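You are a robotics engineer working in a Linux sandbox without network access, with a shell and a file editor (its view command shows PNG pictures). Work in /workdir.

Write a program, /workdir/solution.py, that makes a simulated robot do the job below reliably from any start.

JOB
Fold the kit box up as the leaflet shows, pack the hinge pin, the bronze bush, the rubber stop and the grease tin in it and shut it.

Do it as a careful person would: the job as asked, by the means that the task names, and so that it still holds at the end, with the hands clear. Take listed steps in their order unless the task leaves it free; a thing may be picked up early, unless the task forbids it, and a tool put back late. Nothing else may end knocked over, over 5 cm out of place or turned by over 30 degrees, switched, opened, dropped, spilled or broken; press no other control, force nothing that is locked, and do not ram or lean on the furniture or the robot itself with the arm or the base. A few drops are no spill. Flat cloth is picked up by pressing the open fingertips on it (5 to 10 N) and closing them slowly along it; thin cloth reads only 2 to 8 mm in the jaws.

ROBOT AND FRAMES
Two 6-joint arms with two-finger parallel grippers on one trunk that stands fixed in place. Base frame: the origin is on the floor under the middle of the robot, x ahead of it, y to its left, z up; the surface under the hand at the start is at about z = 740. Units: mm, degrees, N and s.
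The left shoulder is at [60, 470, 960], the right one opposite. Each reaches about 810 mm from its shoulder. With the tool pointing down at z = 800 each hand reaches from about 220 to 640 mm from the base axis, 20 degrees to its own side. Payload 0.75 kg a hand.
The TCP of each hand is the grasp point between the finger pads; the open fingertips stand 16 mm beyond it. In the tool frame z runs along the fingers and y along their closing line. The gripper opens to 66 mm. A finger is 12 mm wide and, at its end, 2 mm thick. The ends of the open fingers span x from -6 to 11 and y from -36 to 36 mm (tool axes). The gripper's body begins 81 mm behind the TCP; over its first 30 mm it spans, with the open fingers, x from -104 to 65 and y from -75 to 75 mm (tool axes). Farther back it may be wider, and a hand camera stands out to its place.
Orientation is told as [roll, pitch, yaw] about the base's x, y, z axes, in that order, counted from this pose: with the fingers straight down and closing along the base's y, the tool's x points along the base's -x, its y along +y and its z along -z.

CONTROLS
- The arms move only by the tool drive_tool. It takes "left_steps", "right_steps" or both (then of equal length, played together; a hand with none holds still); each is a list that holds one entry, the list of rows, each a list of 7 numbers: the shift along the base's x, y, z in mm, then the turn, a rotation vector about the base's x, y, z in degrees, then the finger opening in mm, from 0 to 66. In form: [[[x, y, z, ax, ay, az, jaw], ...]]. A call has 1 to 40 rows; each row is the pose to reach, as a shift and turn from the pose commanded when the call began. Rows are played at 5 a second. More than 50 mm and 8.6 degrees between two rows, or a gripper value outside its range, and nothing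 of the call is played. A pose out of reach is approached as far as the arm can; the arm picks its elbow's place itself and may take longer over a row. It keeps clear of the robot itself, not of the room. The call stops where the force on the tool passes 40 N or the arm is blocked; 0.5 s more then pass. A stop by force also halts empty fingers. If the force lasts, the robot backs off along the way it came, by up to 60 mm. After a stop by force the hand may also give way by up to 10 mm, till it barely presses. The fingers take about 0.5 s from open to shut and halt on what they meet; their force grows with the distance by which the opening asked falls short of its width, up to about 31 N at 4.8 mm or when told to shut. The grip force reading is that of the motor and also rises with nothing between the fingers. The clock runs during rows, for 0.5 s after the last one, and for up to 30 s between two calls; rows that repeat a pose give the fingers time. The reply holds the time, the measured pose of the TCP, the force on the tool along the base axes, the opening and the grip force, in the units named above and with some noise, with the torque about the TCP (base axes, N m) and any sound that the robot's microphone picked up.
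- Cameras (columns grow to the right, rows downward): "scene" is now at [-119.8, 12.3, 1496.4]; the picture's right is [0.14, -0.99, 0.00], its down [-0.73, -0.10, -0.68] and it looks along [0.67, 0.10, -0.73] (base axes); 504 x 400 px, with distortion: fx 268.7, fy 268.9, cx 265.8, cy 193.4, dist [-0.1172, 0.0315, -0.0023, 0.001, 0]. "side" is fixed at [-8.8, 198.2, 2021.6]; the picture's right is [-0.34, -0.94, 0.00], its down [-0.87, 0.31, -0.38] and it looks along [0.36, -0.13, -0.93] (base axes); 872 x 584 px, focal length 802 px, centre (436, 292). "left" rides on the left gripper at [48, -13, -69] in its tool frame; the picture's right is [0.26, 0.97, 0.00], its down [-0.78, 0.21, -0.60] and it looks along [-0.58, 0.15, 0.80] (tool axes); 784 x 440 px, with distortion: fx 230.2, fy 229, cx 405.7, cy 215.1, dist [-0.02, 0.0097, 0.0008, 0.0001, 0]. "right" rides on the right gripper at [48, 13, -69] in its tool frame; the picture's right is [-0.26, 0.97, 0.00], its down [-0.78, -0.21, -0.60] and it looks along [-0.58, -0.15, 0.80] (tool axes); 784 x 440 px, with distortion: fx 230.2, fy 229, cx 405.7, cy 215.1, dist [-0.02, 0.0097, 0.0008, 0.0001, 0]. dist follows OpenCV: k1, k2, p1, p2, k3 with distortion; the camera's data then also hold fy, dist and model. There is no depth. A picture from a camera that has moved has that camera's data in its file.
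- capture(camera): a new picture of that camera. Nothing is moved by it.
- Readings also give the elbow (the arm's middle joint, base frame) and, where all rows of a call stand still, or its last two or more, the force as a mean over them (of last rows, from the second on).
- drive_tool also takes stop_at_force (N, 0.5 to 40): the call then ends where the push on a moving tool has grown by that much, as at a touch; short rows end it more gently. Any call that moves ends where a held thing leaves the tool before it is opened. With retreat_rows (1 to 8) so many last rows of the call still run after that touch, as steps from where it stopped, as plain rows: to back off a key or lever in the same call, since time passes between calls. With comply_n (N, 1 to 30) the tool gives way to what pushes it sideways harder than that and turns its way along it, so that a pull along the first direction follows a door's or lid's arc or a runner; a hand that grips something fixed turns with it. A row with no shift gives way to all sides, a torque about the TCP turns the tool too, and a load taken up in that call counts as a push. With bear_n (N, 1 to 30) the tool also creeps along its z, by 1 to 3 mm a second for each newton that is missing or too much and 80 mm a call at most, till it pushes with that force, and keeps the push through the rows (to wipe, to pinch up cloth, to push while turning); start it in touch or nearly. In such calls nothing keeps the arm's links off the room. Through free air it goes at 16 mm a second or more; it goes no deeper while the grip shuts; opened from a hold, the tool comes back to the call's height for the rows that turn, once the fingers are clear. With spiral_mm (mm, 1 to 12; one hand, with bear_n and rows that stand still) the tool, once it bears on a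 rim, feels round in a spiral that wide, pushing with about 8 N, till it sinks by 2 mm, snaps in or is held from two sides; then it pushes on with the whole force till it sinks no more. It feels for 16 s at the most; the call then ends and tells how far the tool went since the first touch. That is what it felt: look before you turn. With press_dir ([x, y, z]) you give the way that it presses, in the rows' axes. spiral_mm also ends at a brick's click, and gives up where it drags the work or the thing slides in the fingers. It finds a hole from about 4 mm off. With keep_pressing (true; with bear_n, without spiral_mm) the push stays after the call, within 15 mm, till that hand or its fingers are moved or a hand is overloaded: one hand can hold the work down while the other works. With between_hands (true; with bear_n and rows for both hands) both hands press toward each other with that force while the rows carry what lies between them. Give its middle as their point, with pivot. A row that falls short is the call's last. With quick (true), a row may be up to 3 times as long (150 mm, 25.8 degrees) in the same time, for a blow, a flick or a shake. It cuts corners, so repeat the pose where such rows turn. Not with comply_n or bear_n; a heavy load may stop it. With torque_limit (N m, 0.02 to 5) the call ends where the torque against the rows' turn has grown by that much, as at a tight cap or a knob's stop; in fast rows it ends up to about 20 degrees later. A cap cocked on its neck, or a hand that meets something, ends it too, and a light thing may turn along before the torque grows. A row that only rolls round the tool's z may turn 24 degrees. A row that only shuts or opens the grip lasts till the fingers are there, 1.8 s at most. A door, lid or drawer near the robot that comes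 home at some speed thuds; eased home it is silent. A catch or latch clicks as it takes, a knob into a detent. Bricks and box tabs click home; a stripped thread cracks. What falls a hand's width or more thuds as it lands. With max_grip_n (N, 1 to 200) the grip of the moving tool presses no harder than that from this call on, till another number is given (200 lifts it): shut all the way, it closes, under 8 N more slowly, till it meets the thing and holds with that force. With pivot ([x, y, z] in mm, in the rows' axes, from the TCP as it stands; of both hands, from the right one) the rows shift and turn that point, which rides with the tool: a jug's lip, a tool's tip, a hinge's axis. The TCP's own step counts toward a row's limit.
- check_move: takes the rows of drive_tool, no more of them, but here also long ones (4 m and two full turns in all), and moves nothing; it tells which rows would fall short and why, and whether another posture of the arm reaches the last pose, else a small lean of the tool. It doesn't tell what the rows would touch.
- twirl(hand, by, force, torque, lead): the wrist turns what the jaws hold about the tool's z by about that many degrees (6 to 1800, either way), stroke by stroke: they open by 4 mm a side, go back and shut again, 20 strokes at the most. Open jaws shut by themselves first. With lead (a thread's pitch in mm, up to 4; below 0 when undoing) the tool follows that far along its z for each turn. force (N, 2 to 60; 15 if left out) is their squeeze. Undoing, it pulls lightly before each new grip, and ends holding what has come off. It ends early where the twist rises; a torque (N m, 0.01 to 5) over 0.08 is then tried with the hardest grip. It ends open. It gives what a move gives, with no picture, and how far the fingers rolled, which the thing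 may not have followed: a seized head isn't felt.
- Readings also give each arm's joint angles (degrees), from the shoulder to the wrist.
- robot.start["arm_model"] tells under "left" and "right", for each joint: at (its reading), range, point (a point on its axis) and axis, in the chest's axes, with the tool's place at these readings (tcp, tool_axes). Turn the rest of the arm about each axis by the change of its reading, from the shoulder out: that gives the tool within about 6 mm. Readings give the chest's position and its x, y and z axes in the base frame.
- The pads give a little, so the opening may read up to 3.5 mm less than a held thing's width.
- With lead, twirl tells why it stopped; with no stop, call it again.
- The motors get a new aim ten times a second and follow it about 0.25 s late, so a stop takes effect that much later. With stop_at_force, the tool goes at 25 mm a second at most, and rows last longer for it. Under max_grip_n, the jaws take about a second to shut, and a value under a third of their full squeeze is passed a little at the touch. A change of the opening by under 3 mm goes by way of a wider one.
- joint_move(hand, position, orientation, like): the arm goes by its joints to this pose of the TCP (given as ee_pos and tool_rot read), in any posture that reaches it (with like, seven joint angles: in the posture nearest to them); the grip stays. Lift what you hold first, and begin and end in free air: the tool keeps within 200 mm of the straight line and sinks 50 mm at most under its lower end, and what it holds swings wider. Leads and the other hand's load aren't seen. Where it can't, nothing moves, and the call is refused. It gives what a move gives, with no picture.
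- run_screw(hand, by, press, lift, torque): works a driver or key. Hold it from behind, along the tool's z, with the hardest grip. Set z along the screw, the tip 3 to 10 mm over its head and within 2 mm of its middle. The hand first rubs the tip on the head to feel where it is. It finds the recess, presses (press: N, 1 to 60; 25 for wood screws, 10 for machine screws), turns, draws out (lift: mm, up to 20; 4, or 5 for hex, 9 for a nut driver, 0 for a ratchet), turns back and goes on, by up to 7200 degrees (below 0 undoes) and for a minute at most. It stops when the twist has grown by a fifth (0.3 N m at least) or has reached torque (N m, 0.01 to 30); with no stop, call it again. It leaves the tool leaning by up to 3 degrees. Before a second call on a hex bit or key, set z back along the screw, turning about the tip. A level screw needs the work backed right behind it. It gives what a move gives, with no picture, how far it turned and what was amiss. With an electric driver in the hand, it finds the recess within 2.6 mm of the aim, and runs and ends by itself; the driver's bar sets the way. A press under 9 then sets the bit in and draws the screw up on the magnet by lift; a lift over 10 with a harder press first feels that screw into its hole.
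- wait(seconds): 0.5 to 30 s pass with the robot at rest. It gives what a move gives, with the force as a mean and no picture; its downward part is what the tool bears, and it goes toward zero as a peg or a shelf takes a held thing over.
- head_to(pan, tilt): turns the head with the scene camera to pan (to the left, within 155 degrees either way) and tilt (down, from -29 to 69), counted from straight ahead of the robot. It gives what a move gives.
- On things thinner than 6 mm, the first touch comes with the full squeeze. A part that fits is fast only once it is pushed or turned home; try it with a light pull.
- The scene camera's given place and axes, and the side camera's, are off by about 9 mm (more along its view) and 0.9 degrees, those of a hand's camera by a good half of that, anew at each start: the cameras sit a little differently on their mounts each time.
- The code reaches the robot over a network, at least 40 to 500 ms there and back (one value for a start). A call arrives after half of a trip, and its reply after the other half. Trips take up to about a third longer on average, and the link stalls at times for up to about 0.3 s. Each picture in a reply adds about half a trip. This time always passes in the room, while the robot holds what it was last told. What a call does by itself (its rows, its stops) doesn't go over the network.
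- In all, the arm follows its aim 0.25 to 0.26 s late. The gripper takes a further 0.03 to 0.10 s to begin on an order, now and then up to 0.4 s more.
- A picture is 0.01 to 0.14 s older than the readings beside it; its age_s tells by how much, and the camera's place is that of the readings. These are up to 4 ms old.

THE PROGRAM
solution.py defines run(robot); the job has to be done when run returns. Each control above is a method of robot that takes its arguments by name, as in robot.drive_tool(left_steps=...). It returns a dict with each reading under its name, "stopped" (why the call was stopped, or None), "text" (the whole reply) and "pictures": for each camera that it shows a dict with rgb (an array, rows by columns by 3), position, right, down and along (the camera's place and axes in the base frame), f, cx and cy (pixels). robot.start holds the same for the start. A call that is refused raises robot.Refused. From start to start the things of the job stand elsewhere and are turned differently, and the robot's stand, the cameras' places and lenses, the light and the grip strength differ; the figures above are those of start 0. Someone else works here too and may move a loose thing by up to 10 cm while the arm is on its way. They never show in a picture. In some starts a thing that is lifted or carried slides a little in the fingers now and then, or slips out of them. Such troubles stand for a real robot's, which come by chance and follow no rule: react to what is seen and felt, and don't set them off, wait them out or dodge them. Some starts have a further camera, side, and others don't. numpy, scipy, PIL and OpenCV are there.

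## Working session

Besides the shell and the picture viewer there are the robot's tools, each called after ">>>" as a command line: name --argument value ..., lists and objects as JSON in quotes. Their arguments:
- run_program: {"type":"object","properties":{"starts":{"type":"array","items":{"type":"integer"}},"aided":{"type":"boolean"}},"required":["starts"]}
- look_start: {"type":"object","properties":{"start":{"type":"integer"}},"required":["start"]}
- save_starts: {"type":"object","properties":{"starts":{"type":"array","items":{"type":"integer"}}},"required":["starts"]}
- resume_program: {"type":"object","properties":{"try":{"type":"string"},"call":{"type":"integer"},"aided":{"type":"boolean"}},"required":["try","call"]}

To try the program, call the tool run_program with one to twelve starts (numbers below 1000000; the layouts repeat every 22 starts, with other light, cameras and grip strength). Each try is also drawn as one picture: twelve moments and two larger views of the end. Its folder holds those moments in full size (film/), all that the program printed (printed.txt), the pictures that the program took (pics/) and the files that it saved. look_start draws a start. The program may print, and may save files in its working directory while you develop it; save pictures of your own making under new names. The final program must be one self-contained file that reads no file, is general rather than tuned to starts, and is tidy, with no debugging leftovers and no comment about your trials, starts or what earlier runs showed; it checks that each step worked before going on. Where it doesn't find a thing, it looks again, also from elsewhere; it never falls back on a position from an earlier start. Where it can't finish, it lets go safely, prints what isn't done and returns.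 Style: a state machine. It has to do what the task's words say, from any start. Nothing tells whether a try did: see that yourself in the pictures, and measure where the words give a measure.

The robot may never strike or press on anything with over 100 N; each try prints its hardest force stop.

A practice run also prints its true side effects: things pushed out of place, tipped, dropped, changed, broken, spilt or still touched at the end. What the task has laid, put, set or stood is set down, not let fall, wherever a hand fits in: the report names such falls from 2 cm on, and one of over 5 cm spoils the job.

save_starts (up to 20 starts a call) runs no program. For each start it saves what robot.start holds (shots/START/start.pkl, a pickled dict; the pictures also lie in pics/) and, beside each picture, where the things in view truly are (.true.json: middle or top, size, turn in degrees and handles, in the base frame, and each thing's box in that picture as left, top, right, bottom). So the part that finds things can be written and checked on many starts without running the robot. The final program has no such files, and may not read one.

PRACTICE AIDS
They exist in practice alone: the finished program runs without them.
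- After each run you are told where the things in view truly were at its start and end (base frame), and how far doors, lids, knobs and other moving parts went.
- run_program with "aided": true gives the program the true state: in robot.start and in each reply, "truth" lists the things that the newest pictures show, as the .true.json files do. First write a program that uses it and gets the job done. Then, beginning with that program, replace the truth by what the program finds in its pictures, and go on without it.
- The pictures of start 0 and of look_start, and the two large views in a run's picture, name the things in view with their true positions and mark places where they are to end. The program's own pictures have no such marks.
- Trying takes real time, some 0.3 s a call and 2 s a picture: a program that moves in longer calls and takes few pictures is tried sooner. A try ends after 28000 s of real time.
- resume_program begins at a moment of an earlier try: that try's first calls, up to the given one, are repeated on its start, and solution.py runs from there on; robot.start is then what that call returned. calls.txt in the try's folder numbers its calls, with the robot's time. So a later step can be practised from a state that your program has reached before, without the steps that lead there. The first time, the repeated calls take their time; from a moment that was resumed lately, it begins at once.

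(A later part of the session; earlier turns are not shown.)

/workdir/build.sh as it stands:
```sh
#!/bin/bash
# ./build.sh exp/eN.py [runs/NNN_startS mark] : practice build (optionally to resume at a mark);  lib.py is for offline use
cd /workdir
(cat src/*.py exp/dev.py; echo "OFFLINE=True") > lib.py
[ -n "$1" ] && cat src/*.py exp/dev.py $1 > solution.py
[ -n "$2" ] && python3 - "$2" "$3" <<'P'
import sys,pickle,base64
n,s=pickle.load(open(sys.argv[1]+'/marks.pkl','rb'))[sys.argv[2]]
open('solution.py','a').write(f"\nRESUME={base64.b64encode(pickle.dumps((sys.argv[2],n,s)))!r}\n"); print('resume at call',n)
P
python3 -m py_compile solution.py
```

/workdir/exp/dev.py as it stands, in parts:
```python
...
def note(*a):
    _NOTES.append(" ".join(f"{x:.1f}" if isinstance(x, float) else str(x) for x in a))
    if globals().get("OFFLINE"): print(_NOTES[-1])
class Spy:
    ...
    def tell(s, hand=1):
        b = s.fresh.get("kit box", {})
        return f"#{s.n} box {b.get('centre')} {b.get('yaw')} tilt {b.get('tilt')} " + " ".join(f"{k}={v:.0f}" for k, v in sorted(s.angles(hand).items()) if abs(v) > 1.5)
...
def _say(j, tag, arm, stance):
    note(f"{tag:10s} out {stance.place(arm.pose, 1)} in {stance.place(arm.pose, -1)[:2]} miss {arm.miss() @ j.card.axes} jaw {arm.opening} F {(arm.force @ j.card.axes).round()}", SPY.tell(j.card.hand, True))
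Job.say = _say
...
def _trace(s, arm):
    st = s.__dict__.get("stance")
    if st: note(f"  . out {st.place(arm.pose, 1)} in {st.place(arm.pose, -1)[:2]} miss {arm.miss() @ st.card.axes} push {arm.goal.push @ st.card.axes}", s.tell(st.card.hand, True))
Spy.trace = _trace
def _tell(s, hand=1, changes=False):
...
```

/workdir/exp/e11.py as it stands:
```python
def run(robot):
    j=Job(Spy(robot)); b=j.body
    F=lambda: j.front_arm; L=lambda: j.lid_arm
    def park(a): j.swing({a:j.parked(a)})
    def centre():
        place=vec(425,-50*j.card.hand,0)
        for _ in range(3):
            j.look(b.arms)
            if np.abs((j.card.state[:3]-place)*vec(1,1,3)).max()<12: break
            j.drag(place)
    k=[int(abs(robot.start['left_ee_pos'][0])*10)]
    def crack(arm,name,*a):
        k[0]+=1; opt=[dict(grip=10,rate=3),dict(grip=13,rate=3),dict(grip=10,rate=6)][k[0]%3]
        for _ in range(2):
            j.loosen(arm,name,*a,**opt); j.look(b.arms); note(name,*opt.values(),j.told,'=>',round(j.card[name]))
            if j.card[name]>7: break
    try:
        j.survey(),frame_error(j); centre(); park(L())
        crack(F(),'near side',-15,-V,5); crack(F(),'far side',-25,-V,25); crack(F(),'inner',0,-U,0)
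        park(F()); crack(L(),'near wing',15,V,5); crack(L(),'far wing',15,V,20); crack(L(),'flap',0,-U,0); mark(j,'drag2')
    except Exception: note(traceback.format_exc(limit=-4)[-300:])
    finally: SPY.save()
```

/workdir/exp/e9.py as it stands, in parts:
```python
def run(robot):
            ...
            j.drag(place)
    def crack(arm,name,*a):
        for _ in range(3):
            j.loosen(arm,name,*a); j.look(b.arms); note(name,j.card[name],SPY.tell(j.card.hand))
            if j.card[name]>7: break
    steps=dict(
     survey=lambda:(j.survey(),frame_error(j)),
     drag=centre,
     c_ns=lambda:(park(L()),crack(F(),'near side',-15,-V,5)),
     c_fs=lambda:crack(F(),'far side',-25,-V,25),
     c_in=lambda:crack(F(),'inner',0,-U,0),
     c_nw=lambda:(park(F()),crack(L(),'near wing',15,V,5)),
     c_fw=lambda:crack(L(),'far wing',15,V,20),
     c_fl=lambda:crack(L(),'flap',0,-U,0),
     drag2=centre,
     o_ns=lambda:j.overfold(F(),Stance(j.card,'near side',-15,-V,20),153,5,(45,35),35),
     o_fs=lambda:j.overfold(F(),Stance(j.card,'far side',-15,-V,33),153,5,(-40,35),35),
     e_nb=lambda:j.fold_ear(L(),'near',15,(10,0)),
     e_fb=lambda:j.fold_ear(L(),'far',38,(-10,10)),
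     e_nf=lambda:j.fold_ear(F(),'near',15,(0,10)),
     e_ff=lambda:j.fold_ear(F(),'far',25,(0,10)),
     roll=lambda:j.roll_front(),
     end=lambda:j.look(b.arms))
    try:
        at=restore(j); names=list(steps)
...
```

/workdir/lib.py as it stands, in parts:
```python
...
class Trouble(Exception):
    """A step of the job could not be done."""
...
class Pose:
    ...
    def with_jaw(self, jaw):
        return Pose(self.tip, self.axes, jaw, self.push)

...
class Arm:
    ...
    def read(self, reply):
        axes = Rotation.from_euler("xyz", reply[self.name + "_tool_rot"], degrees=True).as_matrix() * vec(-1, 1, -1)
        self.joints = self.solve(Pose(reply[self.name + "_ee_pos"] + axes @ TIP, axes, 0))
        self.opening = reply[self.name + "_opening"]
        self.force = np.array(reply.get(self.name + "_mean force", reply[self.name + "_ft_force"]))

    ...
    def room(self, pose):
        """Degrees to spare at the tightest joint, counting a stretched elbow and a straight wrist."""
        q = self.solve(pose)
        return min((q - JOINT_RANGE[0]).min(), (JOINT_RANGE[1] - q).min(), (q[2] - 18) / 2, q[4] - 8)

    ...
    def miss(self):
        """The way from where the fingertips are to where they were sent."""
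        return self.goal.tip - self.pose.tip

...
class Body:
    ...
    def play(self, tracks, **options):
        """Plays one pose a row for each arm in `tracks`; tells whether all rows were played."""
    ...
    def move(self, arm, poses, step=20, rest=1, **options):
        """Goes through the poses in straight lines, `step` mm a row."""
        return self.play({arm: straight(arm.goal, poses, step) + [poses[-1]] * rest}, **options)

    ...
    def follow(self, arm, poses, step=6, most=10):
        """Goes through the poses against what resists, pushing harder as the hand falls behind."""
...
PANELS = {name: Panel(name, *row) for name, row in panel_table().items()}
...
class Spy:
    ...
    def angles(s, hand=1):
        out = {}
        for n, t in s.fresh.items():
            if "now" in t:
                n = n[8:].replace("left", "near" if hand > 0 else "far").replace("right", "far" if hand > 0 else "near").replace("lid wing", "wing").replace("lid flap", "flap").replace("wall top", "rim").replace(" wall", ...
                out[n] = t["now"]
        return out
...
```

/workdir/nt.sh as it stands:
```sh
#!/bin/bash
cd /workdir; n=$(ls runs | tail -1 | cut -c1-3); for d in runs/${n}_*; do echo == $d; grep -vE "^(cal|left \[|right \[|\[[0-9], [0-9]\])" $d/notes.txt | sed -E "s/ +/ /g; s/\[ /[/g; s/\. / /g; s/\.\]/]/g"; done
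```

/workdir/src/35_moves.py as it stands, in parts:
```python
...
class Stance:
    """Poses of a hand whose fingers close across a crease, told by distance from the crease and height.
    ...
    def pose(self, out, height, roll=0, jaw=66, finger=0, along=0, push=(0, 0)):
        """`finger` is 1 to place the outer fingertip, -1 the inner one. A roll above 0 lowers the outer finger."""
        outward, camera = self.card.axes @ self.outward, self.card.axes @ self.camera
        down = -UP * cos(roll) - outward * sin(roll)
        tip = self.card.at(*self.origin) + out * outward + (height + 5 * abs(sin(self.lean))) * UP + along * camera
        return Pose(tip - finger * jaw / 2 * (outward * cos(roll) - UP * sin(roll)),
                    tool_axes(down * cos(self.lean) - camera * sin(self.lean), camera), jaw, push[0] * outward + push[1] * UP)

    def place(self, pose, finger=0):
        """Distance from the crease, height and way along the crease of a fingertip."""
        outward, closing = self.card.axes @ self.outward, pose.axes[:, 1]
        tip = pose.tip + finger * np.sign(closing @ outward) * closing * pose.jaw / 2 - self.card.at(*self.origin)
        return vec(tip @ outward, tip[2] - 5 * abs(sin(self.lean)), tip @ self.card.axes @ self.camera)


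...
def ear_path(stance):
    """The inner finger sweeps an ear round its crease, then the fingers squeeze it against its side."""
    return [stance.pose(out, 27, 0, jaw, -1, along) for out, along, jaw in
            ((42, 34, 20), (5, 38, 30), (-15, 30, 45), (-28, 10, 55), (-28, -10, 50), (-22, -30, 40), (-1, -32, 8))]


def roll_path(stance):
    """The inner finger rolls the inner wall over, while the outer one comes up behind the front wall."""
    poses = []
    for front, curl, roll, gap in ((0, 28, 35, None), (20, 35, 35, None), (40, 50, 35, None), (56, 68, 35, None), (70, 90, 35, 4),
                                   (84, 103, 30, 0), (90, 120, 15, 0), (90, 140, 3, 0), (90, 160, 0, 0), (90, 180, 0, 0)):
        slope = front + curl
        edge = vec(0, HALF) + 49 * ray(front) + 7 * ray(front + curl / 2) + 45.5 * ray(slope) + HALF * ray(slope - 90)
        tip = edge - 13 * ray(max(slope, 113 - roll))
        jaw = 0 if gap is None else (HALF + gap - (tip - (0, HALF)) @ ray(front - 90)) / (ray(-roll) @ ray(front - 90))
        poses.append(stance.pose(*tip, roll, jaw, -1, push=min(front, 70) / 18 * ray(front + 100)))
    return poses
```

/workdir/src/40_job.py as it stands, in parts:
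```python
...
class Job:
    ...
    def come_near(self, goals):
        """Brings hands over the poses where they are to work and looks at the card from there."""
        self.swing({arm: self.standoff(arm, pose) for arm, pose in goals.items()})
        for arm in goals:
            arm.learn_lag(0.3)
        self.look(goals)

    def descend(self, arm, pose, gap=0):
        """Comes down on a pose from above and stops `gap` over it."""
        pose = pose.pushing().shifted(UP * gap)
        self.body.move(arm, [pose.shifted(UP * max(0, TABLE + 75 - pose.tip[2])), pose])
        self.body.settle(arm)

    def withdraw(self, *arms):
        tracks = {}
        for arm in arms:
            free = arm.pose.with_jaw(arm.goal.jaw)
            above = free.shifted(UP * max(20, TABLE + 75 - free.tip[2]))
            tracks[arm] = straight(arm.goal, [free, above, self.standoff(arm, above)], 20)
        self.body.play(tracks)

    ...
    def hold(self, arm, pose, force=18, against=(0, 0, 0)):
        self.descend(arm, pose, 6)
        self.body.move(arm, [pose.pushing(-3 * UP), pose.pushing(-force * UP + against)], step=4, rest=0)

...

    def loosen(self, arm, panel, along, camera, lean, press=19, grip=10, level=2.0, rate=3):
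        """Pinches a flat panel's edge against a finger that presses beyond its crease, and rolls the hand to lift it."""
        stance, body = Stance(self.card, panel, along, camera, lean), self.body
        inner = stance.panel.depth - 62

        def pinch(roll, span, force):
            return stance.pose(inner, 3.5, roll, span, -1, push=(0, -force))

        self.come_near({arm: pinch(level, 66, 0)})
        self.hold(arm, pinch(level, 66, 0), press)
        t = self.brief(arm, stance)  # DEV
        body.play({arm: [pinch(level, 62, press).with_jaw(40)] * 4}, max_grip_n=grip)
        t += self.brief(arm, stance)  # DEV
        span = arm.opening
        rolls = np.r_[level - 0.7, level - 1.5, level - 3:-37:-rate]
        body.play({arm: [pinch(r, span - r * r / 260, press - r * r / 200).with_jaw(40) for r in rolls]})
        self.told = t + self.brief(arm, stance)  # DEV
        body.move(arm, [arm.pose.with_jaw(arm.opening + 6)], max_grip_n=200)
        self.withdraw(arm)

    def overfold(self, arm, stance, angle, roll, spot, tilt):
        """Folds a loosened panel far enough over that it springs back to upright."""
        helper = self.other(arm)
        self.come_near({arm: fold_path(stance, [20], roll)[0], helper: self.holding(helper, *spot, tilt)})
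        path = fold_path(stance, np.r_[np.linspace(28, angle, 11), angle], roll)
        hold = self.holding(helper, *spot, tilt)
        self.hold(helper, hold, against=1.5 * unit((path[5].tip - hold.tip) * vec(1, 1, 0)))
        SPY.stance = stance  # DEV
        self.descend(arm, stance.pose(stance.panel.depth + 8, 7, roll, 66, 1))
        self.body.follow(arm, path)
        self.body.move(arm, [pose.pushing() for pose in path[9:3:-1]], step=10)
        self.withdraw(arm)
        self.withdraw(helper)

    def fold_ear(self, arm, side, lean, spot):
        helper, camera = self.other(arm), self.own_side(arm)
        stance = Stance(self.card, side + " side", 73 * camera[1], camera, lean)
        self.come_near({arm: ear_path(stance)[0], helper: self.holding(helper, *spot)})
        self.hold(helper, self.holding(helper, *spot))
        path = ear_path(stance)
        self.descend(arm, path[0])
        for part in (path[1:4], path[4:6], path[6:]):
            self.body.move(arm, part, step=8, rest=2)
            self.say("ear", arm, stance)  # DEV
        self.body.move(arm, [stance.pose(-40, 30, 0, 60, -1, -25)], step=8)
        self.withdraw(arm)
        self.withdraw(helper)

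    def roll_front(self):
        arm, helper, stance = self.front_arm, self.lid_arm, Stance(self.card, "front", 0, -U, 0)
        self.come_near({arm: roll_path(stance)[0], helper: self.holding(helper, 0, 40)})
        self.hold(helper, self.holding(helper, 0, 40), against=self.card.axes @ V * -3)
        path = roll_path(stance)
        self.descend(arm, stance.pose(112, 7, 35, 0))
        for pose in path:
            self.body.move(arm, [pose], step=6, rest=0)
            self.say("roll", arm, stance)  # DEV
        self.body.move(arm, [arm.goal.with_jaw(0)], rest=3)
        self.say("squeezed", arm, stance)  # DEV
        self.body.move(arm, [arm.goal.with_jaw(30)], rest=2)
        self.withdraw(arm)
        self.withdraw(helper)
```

```bash
cd /workdir
python3 - <<'E'
p='src/40_job.py'; s=open(p).read()
a=s.index('    def loosen'); b=s.index('    def overfold')
s=s[:a]+'''    def loosen(self, arm, panel, along, camera, lean, level=3.3):
        """Pinches a flat panel's edge against a finger that presses beyond its crease, and rolls the hand to lift it.

        Tells whether the edge stayed in the fingers to the end."""
        stance, body = Stance(self.card, panel, along, camera, lean), self.body

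        def pinch(inner, roll, span):
            return stance.pose(inner, 3.5, roll, span, -1, push=(0, np.interp(roll, (-36, -15), (-16, -21))))

        start = stance.panel.depth - 62
        self.come_near({arm: pinch(start, level, 66)})
        self.hold(arm, pinch(start, level, 66), 21)
        t = self.brief(arm, stance)  # DEV
        body.play({arm: [arm.goal.with_jaw(50)] * 4}, max_grip_n=6)
        t += self.brief(arm, stance)  # DEV
        inner, span = stance.place(arm.pose, -1)[0], arm.opening
        for rolls, grip in (((level - 1, 1, 0), 8), (np.arange(-2, -37, -2.6), 12)):
            body.play({arm: [pinch(inner, roll, span - roll ** 2 / 260).with_jaw(38) for roll in rolls]}, max_grip_n=grip)
            t += self.brief(arm, stance)  # DEV
        held = arm.opening > 42
        note(panel, t, held)  # DEV
        body.move(arm, [arm.pose.with_jaw(arm.opening + 6)], max_grip_n=200)
        self.withdraw(arm)
        return held

'''+s[b:]
s=s.replace('''stance.pose(stance.panel.depth + 8, 7, roll, 66, 1))
        self.body.follow(arm, path)
''','''stance.pose(stance.panel.depth + 6, 4, roll, 66, 1))
        self.body.follow(arm, path)
        self.robot.wait(seconds=dwell)
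''').replace("def overfold(self, arm, stance, angle, roll, spot, tilt):","def overfold(self, arm, stance, angle, roll, spot, tilt, dwell):").replace("np.r_[np.linspace(28, angle, 11), angle]","np.r_[np.linspace(24, angle, 11), angle]")
s=s.replace('''        for part in (path[1:4], path[4:6], path[6:]):
            self.body.move(arm, part, step=8, rest=2)''','''        for part in (path[1:4], path[4:6], path[6:]):
            self.body.move(arm, part, step=8, rest=2, max_grip_n=12)''').replace("-1, -25)], step=8)","-1, -25)], step=8, max_grip_n=200)")
a=s.index("        self.descend(arm, stance.pose(112"); b=s.index("        self.body.move(arm, [arm.goal.with_jaw(0)]")
s=s[:a]+'''        self.descend(arm, stance.pose(112, 2.5, 35, 0))
        SPY.stance = stance  # DEV
        self.body.follow(arm, [stance.pose(99, 3, 35, 0)] + path)
'''+s[b:]
open(p,'w').write(s)
p='src/35_moves.py'; s=open(p).read()
a=s.index('    return [stance.pose(out, 27, 0, jaw'); b=s.index('def roll_path')
s=s[:a]+'''    return [stance.pose(out, height, roll, jaw, -1, along) for out, along, height, roll, jaw in (
        (42, 36, 12, -10, 20), (5, 40, 12, -10, 30), (-18, 33, 12, -10, 48), (-32, 10, 13, -8, 58), (-30, -10, 18, -4, 55),
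        (-22, -30, 25, 0, 42), (-1, -32, 27, 0, 8))]


'''+s[b:]
s=s.replace("((0, 28, 35, None), (20, 35, 35, None), (40, 50, 35, None),","((0, 28, 35, None), (6, 42, 35, None), (20, 48, 35, None), (40, 56, 35, None),")
open(p,'w').write(s)
p='exp/dev.py'; s=open(p).read()
a=s.index('    if st: note(f"  . out'); b=s.index('Spy.trace')
s=s[:a]+'''    if st and st.panel.name in s.traced: note(f"  . {st.place(arm.pose, 1).round()} j{arm.opening:.0f} m{(arm.miss() @ st.card.axes).round()} p{(arm.goal.push @ st.card.axes).round()}", s.tell(st.card.hand, True))
Spy.traced = ()
'''+s[b:]
s=s.replace('''    note(f"{tag:10s} out {stance.place(arm.pose, 1)} in {stance.place(arm.pose, -1)[:2]} miss {arm.miss() @ j.card.axes} jaw {arm.opening} F {(arm.force @ j.card.axes).round()}"''','''    note(f"{tag} {stance.place(arm.pose, -1).round()} j{arm.opening:.0f} m{(arm.miss() @ j.card.axes).round()}"''')
open(p,'w').write(s)
p='exp/e9.py'; s=open(p).read()
a=s.index('    def crack'); b=s.index('    steps=')
s=s[:a]+'''    def crack(arm,name,*a):
        for _ in range(4):
            if j.loosen(arm,name,*a): break
    SPY.traced=('front',)
'''+s[b:]
s=s.replace("153,5,(45,35),35)","140,5,(45,35),35,30)").replace("153,5,(-40,35),35)","140,5,(-40,35),35,10)").replace("[-500:]","[-200:]")
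open(p,'w').write(s)
E
./build.sh exp/e9.py
```

```text
(no output)
```

>>> run_program --starts '[7,10]' --aided true

```text
start 7: the program ran to its end; ended at 576 s after 289 calls; force stops 0; side effects: kit box is still touched; kit box right back ear is still touched; picture: runs/022_start7/film.png
truly, at the start (base frame, mm): kit box middle [432.0, -84.0, 741.0], turned -1.0 degrees; hinge pin middle [478.0, -337.0, 750.0], turned 81.0 degrees; kit box inside top [432.0, -82.0, 743.0], turned -1.0 degrees; bronze bush middle [440.0, -486.0, 750.0], turned -165.0 degrees; rubber stop middle [397.0, 404.0, 750.0], turned -94.0 degrees; grease tin middle [635.0, 325.0, 750.0], turned -130.0 degrees; kit box wall top middle [431.0, -213.0, 741.0], turned to -0.0 degrees (shut 90.0, open 0.0); kit box front wall middle [431.0, -185.0, 741.0], turned to -0.0 degrees (shut 90.0, open 0.0); kit box inner wall middle [430.0, -241.0, 741.0], turned to -0.0 degrees (shut 90.0, open 0.0); kit box left front ear middle [315.0, -185.0, 741.0], turned to -0.0 degrees (shut 90.0, open 0.0); kit box left lid wing middle [329.0, 118.0, 741.0], turned to 0.0 degrees (shut 90.0, open 0.0); kit box right front ear middle [547.0, -188.0, 741.0], turned to -0.0 degrees (shut 90.0, open 0.0); kit box left side middle [316.0, -83.0, 741.0], turned to 0.0 degrees (shut 90.0, open 0.0); kit box lid middle [435.0, 113.0, 741.0], turned to 0.0 degrees (shut 90.0, open 0.0); kit box left back ear middle [317.0, 18.0, 741.0], turned to 0.0 degrees (shut 90.0, open 0.0); kit box right side middle [548.0, -86.0, 741.0], turned to 0.0 degrees (shut 90.0, open 0.0)
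truly, at the end (base frame, mm): kit box middle [436.0, -69.0, 741.0], turned -5.0 degrees; hinge pin middle [478.0, -337.0, 750.0], turned 81.0 degrees; kit box inside top [436.0, -67.0, 743.0], turned -5.0 degrees; bronze bush middle [440.0, -486.0, 750.0], turned -165.0 degrees; rubber stop middle [397.0, 404.0, 750.0], turned -94.0 degrees; grease tin middle [635.0, 325.0, 750.0], turned -130.0 degrees; kit box right back ear middle [516.0, -19.0, 771.0], turned to 126.9 degrees (shut 90.0, open 0.0); kit box right side middle [533.0, -77.0, 765.0], turned to 75.3 degrees (shut 90.0, open 0.0); kit box left side middle [341.0, -61.0, 766.0], turned to 81.8 degrees (shut 90.0, open 0.0); kit box back wall middle [444.0, 32.0, 741.0], turned to 0.1 degrees (shut 90.0, open 0.0); kit box front wall middle [427.0, -170.0, 742.0], turned to 1.1 degrees (shut 90.0, open 0.0); kit box wall top middle [425.0, -197.0, 743.0], turned to 0.5 degrees (shut 90.0, open 0.0); kit box left back ear middle [350.0, 39.0, 766.0], turned to 1.4 degrees (shut 90.0, open 0.0); kit box left front ear middle [332.0, -163.0, 766.0], turned to -1.3 degrees (shut 90.0, open 0.0); kit box right lid wing middle [557.0, 122.0, 742.0], turned to 0.2 degrees (shut 90.0, open 0.0); kit box right front ear middle [525.0, -179.0, 765.0], turned to -0.9 degrees (shut 90.0, open 0.0)
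truly, parts that move: kit box wall top turns from 90 (shut) to 0 (open) degrees: -0 at the start, -0 to 10.1 on the way, 0.5 at the end; kit box front wall turns from 90 (shut) to 0 (open) degrees: -0 at the start, -0.2 to 1.7 on the way, 1.1 at the end; kit box inner wall turns from 90 (shut) to 0 (open) degrees: -0 at the start, -0 to 31.5 on the way, 9.9 at the end; kit box left front ear turns from 90 (shut) to 0 (open) degrees: -0 at the start, -5.9 to -0 on the way, -1.3 at the end; kit box left lid wing turns from 90 (shut) to 0 (open) degrees: 0 at the start, 0 to 69.8 on the way, 32 at the end; kit box right front ear turns from 90 (shut) to 0 (open) degrees: -0 at the start, -0.9 to -0 on the way, -0.9 at the end; kit box left side turns from 90 (shut) to 0 (open) degrees: 0 at the start, 0 to 137.4 on the way, 81.8 at the end; kit box lid turns from 90 (shut) to 0 (open) degrees: 0 at the start, -0.1 to 0.1 on the way, -0.1 at the end

start 10: the program ran to its end; ended at 629 s after 318 calls; force stops 0; side effects: kit box is still touched; picture: runs/022_start10/film.png
truly, at the start (base frame, mm): kit box middle [398.0, -78.0, 741.0], turned -6.0 degrees; hinge pin middle [347.0, -432.0, 750.0], turned -134.0 degrees; kit box inside top [398.0, -76.0, 743.0], turned -6.0 degrees; bronze bush middle [675.0, -194.0, 750.0], turned -173.0 degrees; rubber stop middle [344.0, 301.0, 750.0], turned -116.0 degrees; grease tin middle [472.0, 345.0, 750.0], turned 21.0 degrees; kit box left lid wing middle [314.0, 132.0, 741.0], turned to 0.0 degrees (shut 90.0, open 0.0); kit box lid middle [419.0, 118.0, 741.0], turned to 0.0 degrees (shut 90.0, open 0.0); kit box left back ear middle [293.0, 34.0, 741.0], turned to 0.0 degrees (shut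 90.0, open 0.0); kit box back wall middle [409.0, 23.0, 741.0], turned to -0.0 degrees (shut 90.0, open 0.0); kit box lid flap middle [428.0, 209.0, 741.0], turned to 0.0 degrees (shut 90.0, open 0.0); kit box left front ear middle [272.0, -168.0, 741.0], turned to -0.0 degrees (shut 90.0, open 0.0); kit box front wall middle [388.0, -179.0, 741.0], turned to -0.0 degrees (shut 90.0, open 0.0); kit box wall top middle [385.0, -206.0, 741.0], turned to -0.0 degrees (shut 90.0, open 0.0); kit box left side middle [283.0, -66.0, 741.0], turned to 0.0 degrees (shut 90.0, open 0.0); kit box inner wall middle [382.0, -234.0, 741.0], turned to -0.0 degrees (shut 90.0, open 0.0)
truly, at the end (base frame, mm): kit box middle [444.0, -72.0, 741.0], turned -4.0 degrees; hinge pin middle [347.0, -432.0, 750.0], turned -134.0 degrees; kit box inside top [444.0, -70.0, 743.0], turned -4.0 degrees; bronze bush middle [675.0, -194.0, 750.0], turned -173.0 degrees; rubber stop middle [344.0, 301.0, 750.0], turned -116.0 degrees; grease tin middle [472.0, 345.0, 750.0], turned 21.0 degrees; kit box right back ear middle [547.0, 21.0, 765.0], turned to -0.2 degrees (shut 90.0, open 0.0); kit box left side middle [350.0, -65.0, 766.0], turned to 83.8 degrees (shut 90.0, open 0.0); kit box right lid wing middle [561.0, 120.0, 752.0], turned to 34.4 degrees (shut 90.0, open 0.0); kit box right side middle [540.0, -79.0, 766.0], turned to 79.4 degrees (shut 90.0, open 0.0); kit box back wall middle [451.0, 29.0, 741.0], turned to 0.1 degrees (shut 90.0, open 0.0); kit box front wall middle [436.0, -173.0, 742.0], turned to 1.0 degrees (shut 90.0, open 0.0); kit box wall top middle [434.0, -201.0, 742.0], turned to 0.6 degrees (shut 90.0, open 0.0); kit box left back ear middle [358.0, 35.0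, 766.0], turned to 1.4 degrees (shut 90.0, open 0.0); kit box left front ear middle [342.0, -167.0, 766.0], turned to -1.3 degrees (shut 90.0, open 0.0); kit box right front ear middle [532.0, -181.0, 766.0], turned to -0.2 degrees (shut 90.0, open 0.0)
truly, parts that move: kit box left lid wing turns from 90 (shut) to 0 (open) degrees: 0 at the start, 0 to 45.6 on the way, 20.8 at the end; kit box lid turns from 90 (shut) to 0 (open) degrees: 0 at the start, -0.1 to 0.2 on the way, -0 at the end; kit box left back ear turns from 90 (shut) to 0 (open) degrees: 0 at the start, -12.4 to 11.2 on the way, 1.4 at the end; kit box back wall turns from 90 (shut) to 0 (open) degrees: -0 at the start, -6 to 0.1 on the way, 0.1 at the end; kit box lid flap turns from 90 (shut) to 0 (open) degrees: 0 at the start, 0 to 61.5 on the way, 28.4 at the end; kit box left front ear turns from 90 (shut) to 0 (open) degrees: -0 at the start, -12.4 to -0 on the way, -1.3 at the end; kit box front wall turns from 90 (shut) to 0 (open) degrees: -0 at the start, -0.2 to 1.6 on the way, 1 at the end; kit box wall top turns from 90 (shut) to 0 (open) degrees: -0 at the start, -0.1 to 14.5 on the way, 0.6 at the end
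```

```bash
cd /workdir; ./nt.sh | grep -v "^== c_" | cut -c1-200
```

```text
== runs/022_start10
== drag @30 t=49.4 #30 box 398,-78,-6 
near side |+5 -11 dh-3.3 F22 |+5 -8 dh-3.1 F24 |+2 -7 dh-0.4 F21 |-19 -0 dh21.1 F14 False
near side |+5 -11 dh-3.4 F20 |+5 -7 dh-3.0 F22 |+0 -6 dh-0.2 F20 |-13 0 dh24.9 F18 True
far side |+3 -13 dh-3.3 F22 |+3 -9 dh-2.5 F20 |-0 -10 dh-0.7 F14 |-27 -8 dh21.3 F9 False
far side |+5 -12 dh-3.1 F20 |+5 -9 dh-2.6 F19 |-0 -9 dh-0.8 F12 |-24 -5 dh21.2 F9 False
far side |+3 -14 dh-3.0 F18 |+2 -11 dh-2.5 F17 |-1 -12 dh-0.7 F14 |-25 -6 dh21.2 F9 False
far side |+4 -12 dh-3.3 F20 |+4 -8 dh-2.6 F18 |+0 -8 dh-0.7 F13 |-20 -1 dh21.3 F7 False
inner |+5 -15 dh-3.4 F23 |+5 -7 dh-2.6 F26 |+5 -7 dh0.1 F21 |-10 -6 dh29.3 F23 True
near wing |+6 -18 dh-3.3 F26 |+6 -14 dh-2.8 F28 |+2 -14 dh-0.4 F23 |-23 -12 dh20.2 F14 False
near wing |+4 -19 dh-3.5 F22 |+4 -14 dh-2.7 F27 |+2 -14 dh-0.2 F24 |-16 -11 dh25.5 F20 True
far wing |+4 -20 dh-3.4 F24 |+4 -12 dh-2.2 F21 |+3 -12 dh-0.3 F16 |-23 -13 dh21.1 F10 False
far wing |+4 -20 dh-3.3 F25 |+4 -14 dh-2.3 F23 |+2 -13 dh0.3 F15 |-21 -12 dh22.0 F5 False
far wing |+3 -20 dh-3.6 F27 |+3 -14 dh-2.3 F22 |-0 -13 dh-0.3 F15 |-20 -11 dh22.4 F9 False
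far wing |+4 -20 dh-3.4 F23 |+3 -13 dh-2.3 F22 |-3 -12 dh-0.5 F15 |-19 -9 dh21.8 F7 False
flap |+5 -20 dh-3.5 F24 |+5 -11 dh-2.7 F24 |+2 -10 dh-0.4 F20 |-21 -11 dh20.3 F16 False
flap |+5 -21 dh-3.3 F23 |+5 -15 dh-2.7 F26 |+1 -15 dh-0.0 F22 |-26 -16 dh20.3 F16 False
flap |+5 -21 dh-3.2 F23 |+5 -13 dh-2.6 F25 |+4 -13 dh0.2 F23 |-11 -5 dh24.0 F20 False
flap |+6 -20 dh-3.5 F23 |+6 -11 dh-2.6 F23 |+1 -10 dh-0.2 F19 |-13 -6 dh22.5 F20 False
== drag2 @237 t=470.1 #237 box 430,-35,-7 fw=35 flap=28 inner=8 nw=21
== o_ns @252 t=488.2 #252 box 431,-56,-1 fs=7 fw=34 flap=28 inner=8 nw=21
== o_fs @276 t=553.3 #276 box 431,-55,-1 fs=7 fw=34 inner=8 ns=84
== e_nb @299 t=594.6 #299 box 429,-57,-2 fs=80 inner=8 ns=84
ear [-20 10 15] j56 m[11 -5 2] #307 box 441,-69,-4 TILT 1 back=-6 front=2 nbe=11 ns=123
ear [-19 24 -29] j42 m[3 -1 1] #308 box 444,-72,-4 back=0 nbe=1 ns=109
ear [-3 26 -32] j12 m[0 -0 1] #309 box 444,-72,-4 ns=91
== e_fb @312 t=619.3 #312 box 444,-72,-4 fs=79 inner=8 ns=84 nw=21
 !call 318: left hand out of reach, approached as far as the arm can: row 7 (row 7: joint 2 at its end (1 is at the shoulder); short by 9.0 mm and 0.0 degrees)
f s.abort and (r['stopped'] or 'out of reach' in r['text']): raise RuntimeError('stop')
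 ^^^^^^^^^^^^^^^^^^^^^^^^^^
RuntimeError: stop

== runs/022_start7
== drag @30 t=50.1 #30 box 432,-84,-1 
near side |+4 -12 dh-3.8 F23 |-1 -12 dh-3.9 F21 |-1 -11 dh-0.2 F22 |-16 -10 dh30.2 F23 True
far side |+3 -13 dh-3.1 F24 |+2 -8 dh-2.4 F22 |-1 -9 dh-0.6 F15 |-26 -7 dh20.5 F11 False
far side |+4 -12 dh-3.5 F21 |+2 -2 dh-2.3 F18 |+1 -3 dh-0.5 F11 |-20 -1 dh20.9 F10 False
far side |+4 -12 dh-3.1 F23 |+4 -6 dh-2.4 F21 |+2 -6 dh-0.2 F15 |-14 -2 dh25.5 F10 True
inner |+4 -16 dh-3.7 F24 |+4 -6 dh-2.6 F28 |+4 -6 dh-0.2 F22 |-9 -4 dh28.3 F25 True
near wing |+7 -17 dh-3.1 F20 |+7 -15 dh-2.9 F22 |+3 -13 dh-0.5 F20 |-21 -11 dh20.7 F14 False
near wing |+5 -19 dh-3.5 F23 |+5 -15 dh-3.1 F26 |+3 -13 dh-0.5 F22 |-24 -13 dh20.4 F15 False
near wing |+4 -20 dh-3.3 F17 |+3 -16 dh-2.8 F18 |+2 -16 dh0.1 F18 |-22 -15 dh22.8 F13 False
near wing |+6 -18 dh-3.2 F16 |+5 -14 dh-2.9 F20 |+1 -13 dh-0.2 F16 |-17 -11 dh24.4 F18 True
far wing |+4 -20 dh-3.4 F24 |+3 -13 dh-2.3 F20 |+1 -13 dh-0.2 F12 |-26 -16 dh20.4 F12 False
far wing |+4 -21 dh-3.1 F24 |+3 -13 dh-2.1 F21 |+2 -14 dh-0.3 F14 |-26 -16 dh20.6 F12 False
far wing |+3 -21 dh-3.5 F25 |+2 -14 dh-2.3 F22 |+1 -15 dh-0.2 F15 |-27 -17 dh20.7 F15 False
far wing |+5 -19 dh-3.1 F22 |+5 -13 dh-2.2 F19 |+3 -12 dh-0.3 F12 |-26 -15 dh20.3 F11 False
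flap |+4 -22 dh-3.7 F24 |+4 -11 dh-2.7 F26 |+4 -10 dh-0.2 F22 |-10 -9 dh26.9 F23 True
== drag2 @201 t=402.9 #201 box 436,-65,-5 flap=20 inner=10 nw=32
== o_ns @215 t=420.6 #215 box 423,-58,-3 fs=13 flap=20 inner=10 nw=32
== o_fs @238 t=485.5 #238 box 424,-58,-3 fs=13 inner=10 ns=82
== e_nb @263 t=530.0 #263 box 423,-58,-3 fs=80 inner=10 ns=82
ear [-20 13 13] j56 m[11 -4 -0] #271 box 433,-66,-5 TILT 1 back=-6 front=2 nbe=11 ns=123
ear [-21 28 -31] j42 m[1 1 -3] #272 box 436,-69,-5 back=0 nbe=2 ns=110
ear [-10 28 -33] j23 m[-1 1 -1] #273 box 436,-69,-5 ns=98
== e_fb @276 t=555.1 #276 box 436,-69,-5 fs=80 inner=10 ns=82 nw=32
ear [-27 7 16] j58 m[-5 -6 7] #288 box 436,-69,-5 fbe=73 fs=82
 !call 289: left hand out of reach, approached as far as the arm can: row 5 (row 5: joint 2 at its end (1 is at the shoulder); short by 5.0 mm and 1.0 degrees)
f s.abort and (r['stopped'] or 'out of reach' in r['text']): raise RuntimeError('stop')
 ^^^^^^^^^^^^^^^^^^^^^^^^^^
RuntimeError: stop
```

```bash
cd /workdir; python3 - <<'E'
p='src/40_job.py'; s=open(p).read()
a=s.index('    def loosen'); b=s.index('    def overfold')
s=s[:a]+'''    def stance(self, arm, panel, along, camera, path, least=0):
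        """The stance with the least lean from which the arm reaches all of `path(stance)`."""
        for lean in np.arange(least, 43, 2.0):
            stance = Stance(self.card, panel, along, camera, lean)
            if min(arm.room(pose) for pose in path(stance)) > 3:
                return stance
        raise Trouble(f"the {panel} is out of reach")

    def loosen(self, arm, panel, along, camera, level=3.0):
        """Pinches a flat panel's edge against a finger that presses beyond its crease, and rolls the hand to lift it.

        Tells whether the edge stayed in the fingers to the end."""
        body, start = self.body, PANELS[panel].depth - 62
        stance = self.stance(arm, panel, along, camera, lambda s: [s.pose(start, -15, level, 66, -1)])

        def pinch(inner, roll, span):
            return stance.pose(inner, 3.5, roll, span, -1, push=(0, np.interp(roll, (-36, -15), (-16, -21))))

        self.come_near({arm: pinch(start, level, 66)})
        self.hold(arm, pinch(start, level, 66), 21)
        t = self.brief(arm, stance)  # DEV
        body.play({arm: [arm.goal.with_jaw(53)] * 4}, max_grip_n=11)
        t += self.brief(arm, stance)  # DEV
        inner, span = stance.place(arm.pose, -1)[0], arm.opening
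        rolls = np.r_[level - 1, 1, 0, -2:-37:-2.6]
        body.play({arm: [pinch(inner, roll, span - roll ** 2 / 260).with_jaw(38 if roll < 1 else 53) for roll in rolls]})
        t += self.brief(arm, stance)  # DEV
        held = arm.opening > 42
        body.move(arm, [arm.pose.with_jaw(arm.opening + 6)], max_grip_n=200)
        note(panel, stance.lean, t, held, SPY.angles(self.card.hand).get(panel))  # DEV
        self.withdraw(arm)
        return held

'''+s[b:]
open(p,'w').write(s)
p='exp/e11.py'; s=open(p).read()
a=s.index('    k=['); b=s.index('    try:')
s=s[:a]+'''    def crack(arm,name,*a):
        for _ in range(3):
            if j.loosen(arm,name,*a): break
'''+s[b:]
s=s.replace("-15,-V,5)","-15,-V)").replace("-25,-V,25)","-60,-V)").replace("-U,0)","-U)").replace("15,V,5)","15,V)").replace("15,V,20)","35,V)").replace("425,-50","420,-55")
open(p,'w').write(s)
E
./build.sh exp/e11.py
```

```text
(no output)
```

>>> run_program --starts '[7,10,6]' --aided true

```text
start 7: the program ran to its end; ended at 234 s after 123 calls; force stops 0; side effects: none; picture: runs/023_start7/film.png
truly, at the start (base frame, mm): kit box middle [432.0, -84.0, 741.0], turned -1.0 degrees; hinge pin middle [478.0, -337.0, 750.0], turned 81.0 degrees; kit box inside top [432.0, -82.0, 743.0], turned -1.0 degrees; bronze bush middle [440.0, -486.0, 750.0], turned -165.0 degrees; rubber stop middle [397.0, 404.0, 750.0], turned -94.0 degrees; grease tin middle [635.0, 325.0, 750.0], turned -130.0 degrees; kit box wall top middle [431.0, -213.0, 741.0], turned to -0.0 degrees (shut 90.0, open 0.0); kit box front wall middle [431.0, -185.0, 741.0], turned to -0.0 degrees (shut 90.0, open 0.0); kit box inner wall middle [430.0, -241.0, 741.0], turned to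 -0.0 degrees (shut 90.0, open 0.0); kit box left front ear middle [315.0, -185.0, 741.0], turned to -0.0 degrees (shut 90.0, open 0.0); kit box left lid wing middle [329.0, 118.0, 741.0], turned to 0.0 degrees (shut 90.0, open 0.0); kit box right front ear middle [547.0, -188.0, 741.0], turned to -0.0 degrees (shut 90.0, open 0.0); kit box left side middle [316.0, -83.0, 741.0], turned to 0.0 degrees (shut 90.0, open 0.0); kit box lid middle [435.0, 113.0, 741.0], turned to 0.0 degrees (shut 90.0, open 0.0); kit box left back ear middle [317.0, 18.0, 741.0], turned to 0.0 degrees (shut 90.0, open 0.0); kit box right side middle [548.0, -86.0, 741.0], turned to 0.0 degrees (shut 90.0, open 0.0)
truly, at the end (base frame, mm): kit box middle [432.0, -70.0, 742.0], turned -7.0 degrees; hinge pin middle [478.0, -337.0, 750.0], turned 81.0 degrees; kit box inside top [432.0, -69.0, 743.0], turned -7.0 degrees; bronze bush middle [440.0, -486.0, 750.0], turned -165.0 degrees; rubber stop middle [397.0, 404.0, 750.0], turned -94.0 degrees; grease tin middle [635.0, 325.0, 750.0], turned -130.0 degrees; kit box right lid wing middle [560.0, 116.0, 742.0], turned to 0.6 degrees (shut 90.0, open 0.0); kit box lid middle [455.0, 126.0, 742.0], turned to -0.0 degrees (shut 90.0, open 0.0); kit box lid flap middle [466.0, 216.0, 742.0], turned to 0.2 degrees (shut 90.0, open 0.0); kit box right back ear middle [558.0, 16.0, 749.0], turned to 0.1 degrees (shut 90.0, open 0.0); kit box back wall middle [444.0, 30.0, 742.0], turned to 0.0 degrees (shut 90.0, open 0.0); kit box left lid wing middle [356.0, 140.0, 755.0], turned to 45.1 degrees (shut 90.0, open 0.0); kit box right side middle [546.0, -84.0, 749.0], turned to 16.9 degrees (shut 90.0, open 0.0); kit box left back ear middle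 [330.0, 43.0, 749.0], turned to 0.0 degrees (shut 90.0, open 0.0); leaflet middle [806.0, 125.0, 873.0], turned -94.0 degrees; kit box inner wall middle [413.0, -225.0, 746.0], turned to 8.9 degrees (shut 90.0, open 0.0)
truly, parts that move: kit box wall top turns from 90 (shut) to 0 (open) degrees: -0 at the start, -0 to 15 on the way, 1.7 at the end; kit box front wall turns from 90 (shut) to 0 (open) degrees: -0 at the start, -0.2 to 0.2 on the way, -0 at the end; kit box inner wall turns from 90 (shut) to 0 (open) degrees: -0 at the start, -0 to 29.9 on the way, 8.9 at the end; kit box left front ear turns from 90 (shut) to 0 (open) degrees: -0 at the start, -0 to -0 on the way, -0 at the end; kit box left lid wing turns from 90 (shut) to 0 (open) degrees: 0 at the start, 0 to 90.1 on the way, 45.1 at the end; kit box right front ear turns from 90 (shut) to 0 (open) degrees: -0 at the start, -0 to -0 on the way, 0 at the end; kit box left side turns from 90 (shut) to 0 (open) degrees: 0 at the start, 0 to 43.4 on the way, 18.5 at the end; kit box lid turns from 90 (shut) to 0 (open) degrees: 0 at the start, -0.1 to 0.1 on the way, -0 at the end

start 10: the program ran to its end; ended at 328 s after 171 calls; force stops 0; side effects: none; picture: runs/023_start10/film.png
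truly, at the start (base frame, mm): kit box middle [398.0, -78.0, 741.0], turned -6.0 degrees; hinge pin middle [347.0, -432.0, 750.0], turned -134.0 degrees; kit box inside top [398.0, -76.0, 743.0], turned -6.0 degrees; bronze bush middle [675.0, -194.0, 750.0], turned -173.0 degrees; rubber stop middle [344.0, 301.0, 750.0], turned -116.0 degrees; grease tin middle [472.0, 345.0, 750.0], turned 21.0 degrees; kit box left lid wing middle [314.0, 132.0, 741.0], turned to 0.0 degrees (shut 90.0, open 0.0); kit box lid middle [419.0, 118.0, 741.0], turned to 0.0 degrees (shut 90.0, open 0.0); kit box left back ear middle [293.0, 34.0, 741.0], turned to 0.0 degrees (shut 90.0, open 0.0); kit box back wall middle [409.0, 23.0, 741.0], turned to -0.0 degrees (shut 90.0, open 0.0); kit box lid flap middle [428.0, 209.0, 741.0], turned to 0.0 degrees (shut 90.0, open 0.0); kit box left front ear middle [272.0, -168.0, 741.0], turned to -0.0 degrees (shut 90.0, open 0.0); kit box front wall middle [388.0, -179.0, 741.0], turned to -0.0 degrees (shut 90.0, open 0.0); kit box wall top middle [385.0, -206.0, 741.0], turned to -0.0 degrees (shut 90.0, open 0.0); kit box left side middle [283.0, -66.0, 741.0], turned to 0.0 degrees (shut 90.0, open 0.0); kit box inner wall middle [382.0, -234.0, 741.0], turned to -0.0 degrees (shut 90.0, open 0.0)
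truly, at the end (base frame, mm): kit box middle [430.0, -48.0, 742.0], turned -2.0 degrees; hinge pin middle [347.0, -432.0, 750.0], turned -134.0 degrees; kit box inside top [430.0, -46.0, 743.0], turned -2.0 degrees; bronze bush middle [675.0, -194.0, 750.0], turned -173.0 degrees; rubber stop middle [344.0, 301.0, 750.0], turned -116.0 degrees; grease tin middle [472.0, 345.0, 750.0], turned 21.0 degrees; kit box lid flap middle [442.0, 239.0, 749.0], turned to 21.0 degrees (shut 90.0, open 0.0); kit box lid middle [438.0, 149.0, 741.0], turned to 0.1 degrees (shut 90.0, open 0.0); kit box right lid wing middle [542.0, 148.0, 751.0], turned to 28.9 degrees (shut 90.0, open 0.0); kit box left lid wing middle [337.0, 157.0, 753.0], turned to 36.3 degrees (shut 90.0, open 0.0); kit box back wall middle [434.0, 53.0, 742.0], turned to -0.1 degrees (shut 90.0, open 0.0); kit box right back ear middle [549.0, 48.0, 748.0], turned to -0.0 degrees (shut 90.0, open 0.0); kit box left back ear middle [320.0, 58.0, 751.0], turned to -0.1 degrees (shut 90.0, open 0.0); kit box inner wall middle [423.0, -204.0, 746.0], turned to 7.9 degrees (shut 90.0, open 0.0); kit box left front ear middle [311.0, -145.0, 751.0], turned to 0.0 degrees (shut 90.0, open 0.0); kit box wall top middle [424.0, -177.0, 742.0], turned to 1.9 degrees (shut 90.0, open 0.0)
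truly, parts that move: kit box left lid wing turns from 90 (shut) to 0 (open) degrees: 0 at the start, 0 to 77.1 on the way, 36.3 at the end; kit box lid turns from 90 (shut) to 0 (open) degrees: 0 at the start, -0.2 to 0.2 on the way, 0.1 at the end; kit box left back ear turns from 90 (shut) to 0 (open) degrees: 0 at the start, -0.1 to 0.1 on the way, -0.1 at the end; kit box back wall turns from 90 (shut) to 0 (open) degrees: -0 at the start, -0.2 to 0.2 on the way, -0.1 at the end; kit box lid flap turns from 90 (shut) to 0 (open) degrees: 0 at the start, 0 to 49.2 on the way, 21 at the end; kit box left front ear turns from 90 (shut) to 0 (open) degrees: -0 at the start, -0 to 0.1 on the way, 0 at the end; kit box front wall turns from 90 (shut) to 0 (open) degrees: -0 at the start, -0.3 to 1 on the way, -0.3 at the end; kit box wall top turns from 90 (shut) to 0 (open) degrees: -0 at the start, -0.1 to 14.2 on the way, 1.9 at the end

start 6: the program ran to its end; ended at 261 s after 146 calls; force stops 0; side effects: none; picture: runs/023_start6/film.png
truly, at the start (base frame, mm): kit box middle [396.0, 7.0, 741.0], turned 164.0 degrees; hinge pin middle [366.0, -354.0, 750.0], turned -101.0 degrees; kit box inside top [395.0, 6.0, 743.0], turned 164.0 degrees; bronze bush middle [542.0, -301.0, 750.0], turned 166.0 degrees; rubber stop middle [563.0, 367.0, 750.0], turned -109.0 degrees; grease tin middle [372.0, 304.0, 750.0], turned 146.0 degrees; kit box right front ear middle [312.0, 137.0, 741.0], turned to -0.0 degrees (shut 90.0, open 0.0); kit box lid middle [342.0, -183.0, 741.0], turned to 0.0 degrees (shut 90.0, open 0.0); kit box left lid wing middle [443.0, -214.0, 741.0], turned to 0.0 degrees (shut 90.0, open 0.0); kit box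 back wall middle [368.0, -90.0, 741.0], turned to -0.0 degrees (shut 90.0, open 0.0); kit box right side middle [284.0, 39.0, 741.0], turned to -0.0 degrees (shut 90.0, open 0.0); kit box front wall middle [423.0, 105.0, 741.0], turned to -0.0 degrees (shut 90.0, open 0.0); kit box wall top middle [431.0, 132.0, 741.0], turned to -0.0 degrees (shut 90.0, open 0.0); kit box lid flap middle [317.0, -271.0, 741.0], turned to 0.0 degrees (shut 90.0, open 0.0); kit box inner wall middle [438.0, 158.0, 741.0], turned to 0.0 degrees (shut 90.0, open 0.0); kit box left back ear middle [480.0, -121.0, 741.0], turned to 0.0 degrees (shut 90.0, open 0.0)
truly, at the end (base frame, mm): kit box middle [426.0, 57.0, 742.0], turned -180.0 degrees; hinge pin middle [366.0, -354.0, 750.0], turned -101.0 degrees; kit box inside top [426.0, 55.0, 743.0], turned -180.0 degrees; bronze bush middle [542.0, -301.0, 750.0], turned 166.0 degrees; rubber stop middle [563.0, 367.0, 750.0], turned -109.0 degrees; grease tin middle [372.0, 304.0, 750.0], turned 146.0 degrees; kit box lid flap middle [427.0, -231.0, 749.0], turned to 23.1 degrees (shut 90.0, open 0.0); kit box lid middle [427.0, -141.0, 741.0], turned to 0.0 degrees (shut 90.0, open 0.0); kit box left lid wing middle [528.0, -143.0, 754.0], turned to 40.6 degrees (shut 90.0, open 0.0); kit box right lid wing middle [323.0, -144.0, 749.0], turned to 22.5 degrees (shut 90.0, open 0.0); kit box back wall middle [426.0, -45.0, 741.0], turned to 0.0 degrees (shut 90.0, open 0.0); kit box left back ear middle [541.0, -43.0, 748.0], turned to -0.1 degrees (shut 90.0, open 0.0); kit box right back ear middle [312.0, -45.0, 750.0], turned to 0.3 degrees (shut 90.0, open 0.0); kit box right front ear middle [310.0, 158.0, 749.0], turned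 to 0.0 degrees (shut 90.0, open 0.0); kit box inner wall middle [425.0, 213.0, 747.0], turned to 10.8 degrees (shut 90.0, open 0.0); kit box wall top middle [425.0, 186.0, 742.0], turned to 1.0 degrees (shut 90.0, open 0.0)
truly, parts that move: kit box right front ear turns from 90 (shut) to 0 (open) degrees: -0 at the start, -0 to -0 on the way, 0 at the end; kit box lid turns from 90 (shut) to 0 (open) degrees: 0 at the start, -0.1 to 0.2 on the way, 0 at the end; kit box left lid wing turns from 90 (shut) to 0 (open) degrees: 0 at the start, 0 to 84.5 on the way, 40.6 at the end; kit box back wall turns from 90 (shut) to 0 (open) degrees: -0 at the start, -0.2 to 0.1 on the way, 0 at the end; kit box right side turns from 90 (shut) to 0 (open) degrees: -0 at the start, -0 to 47 on the way, 18.8 at the end; kit box front wall turns from 90 (shut) to 0 (open) degrees: -0 at the start, -0.2 to 0.4 on the way, -0 at the end; kit box wall top turns from 90 (shut) to 0 (open) degrees: -0 at the start, -0 to 13.8 on the way, 1 at the end; kit box lid flap turns from 90 (shut) to 0 (open) degrees: 0 at the start, 0 to 53.2 on the way, 23.1 at the end
```

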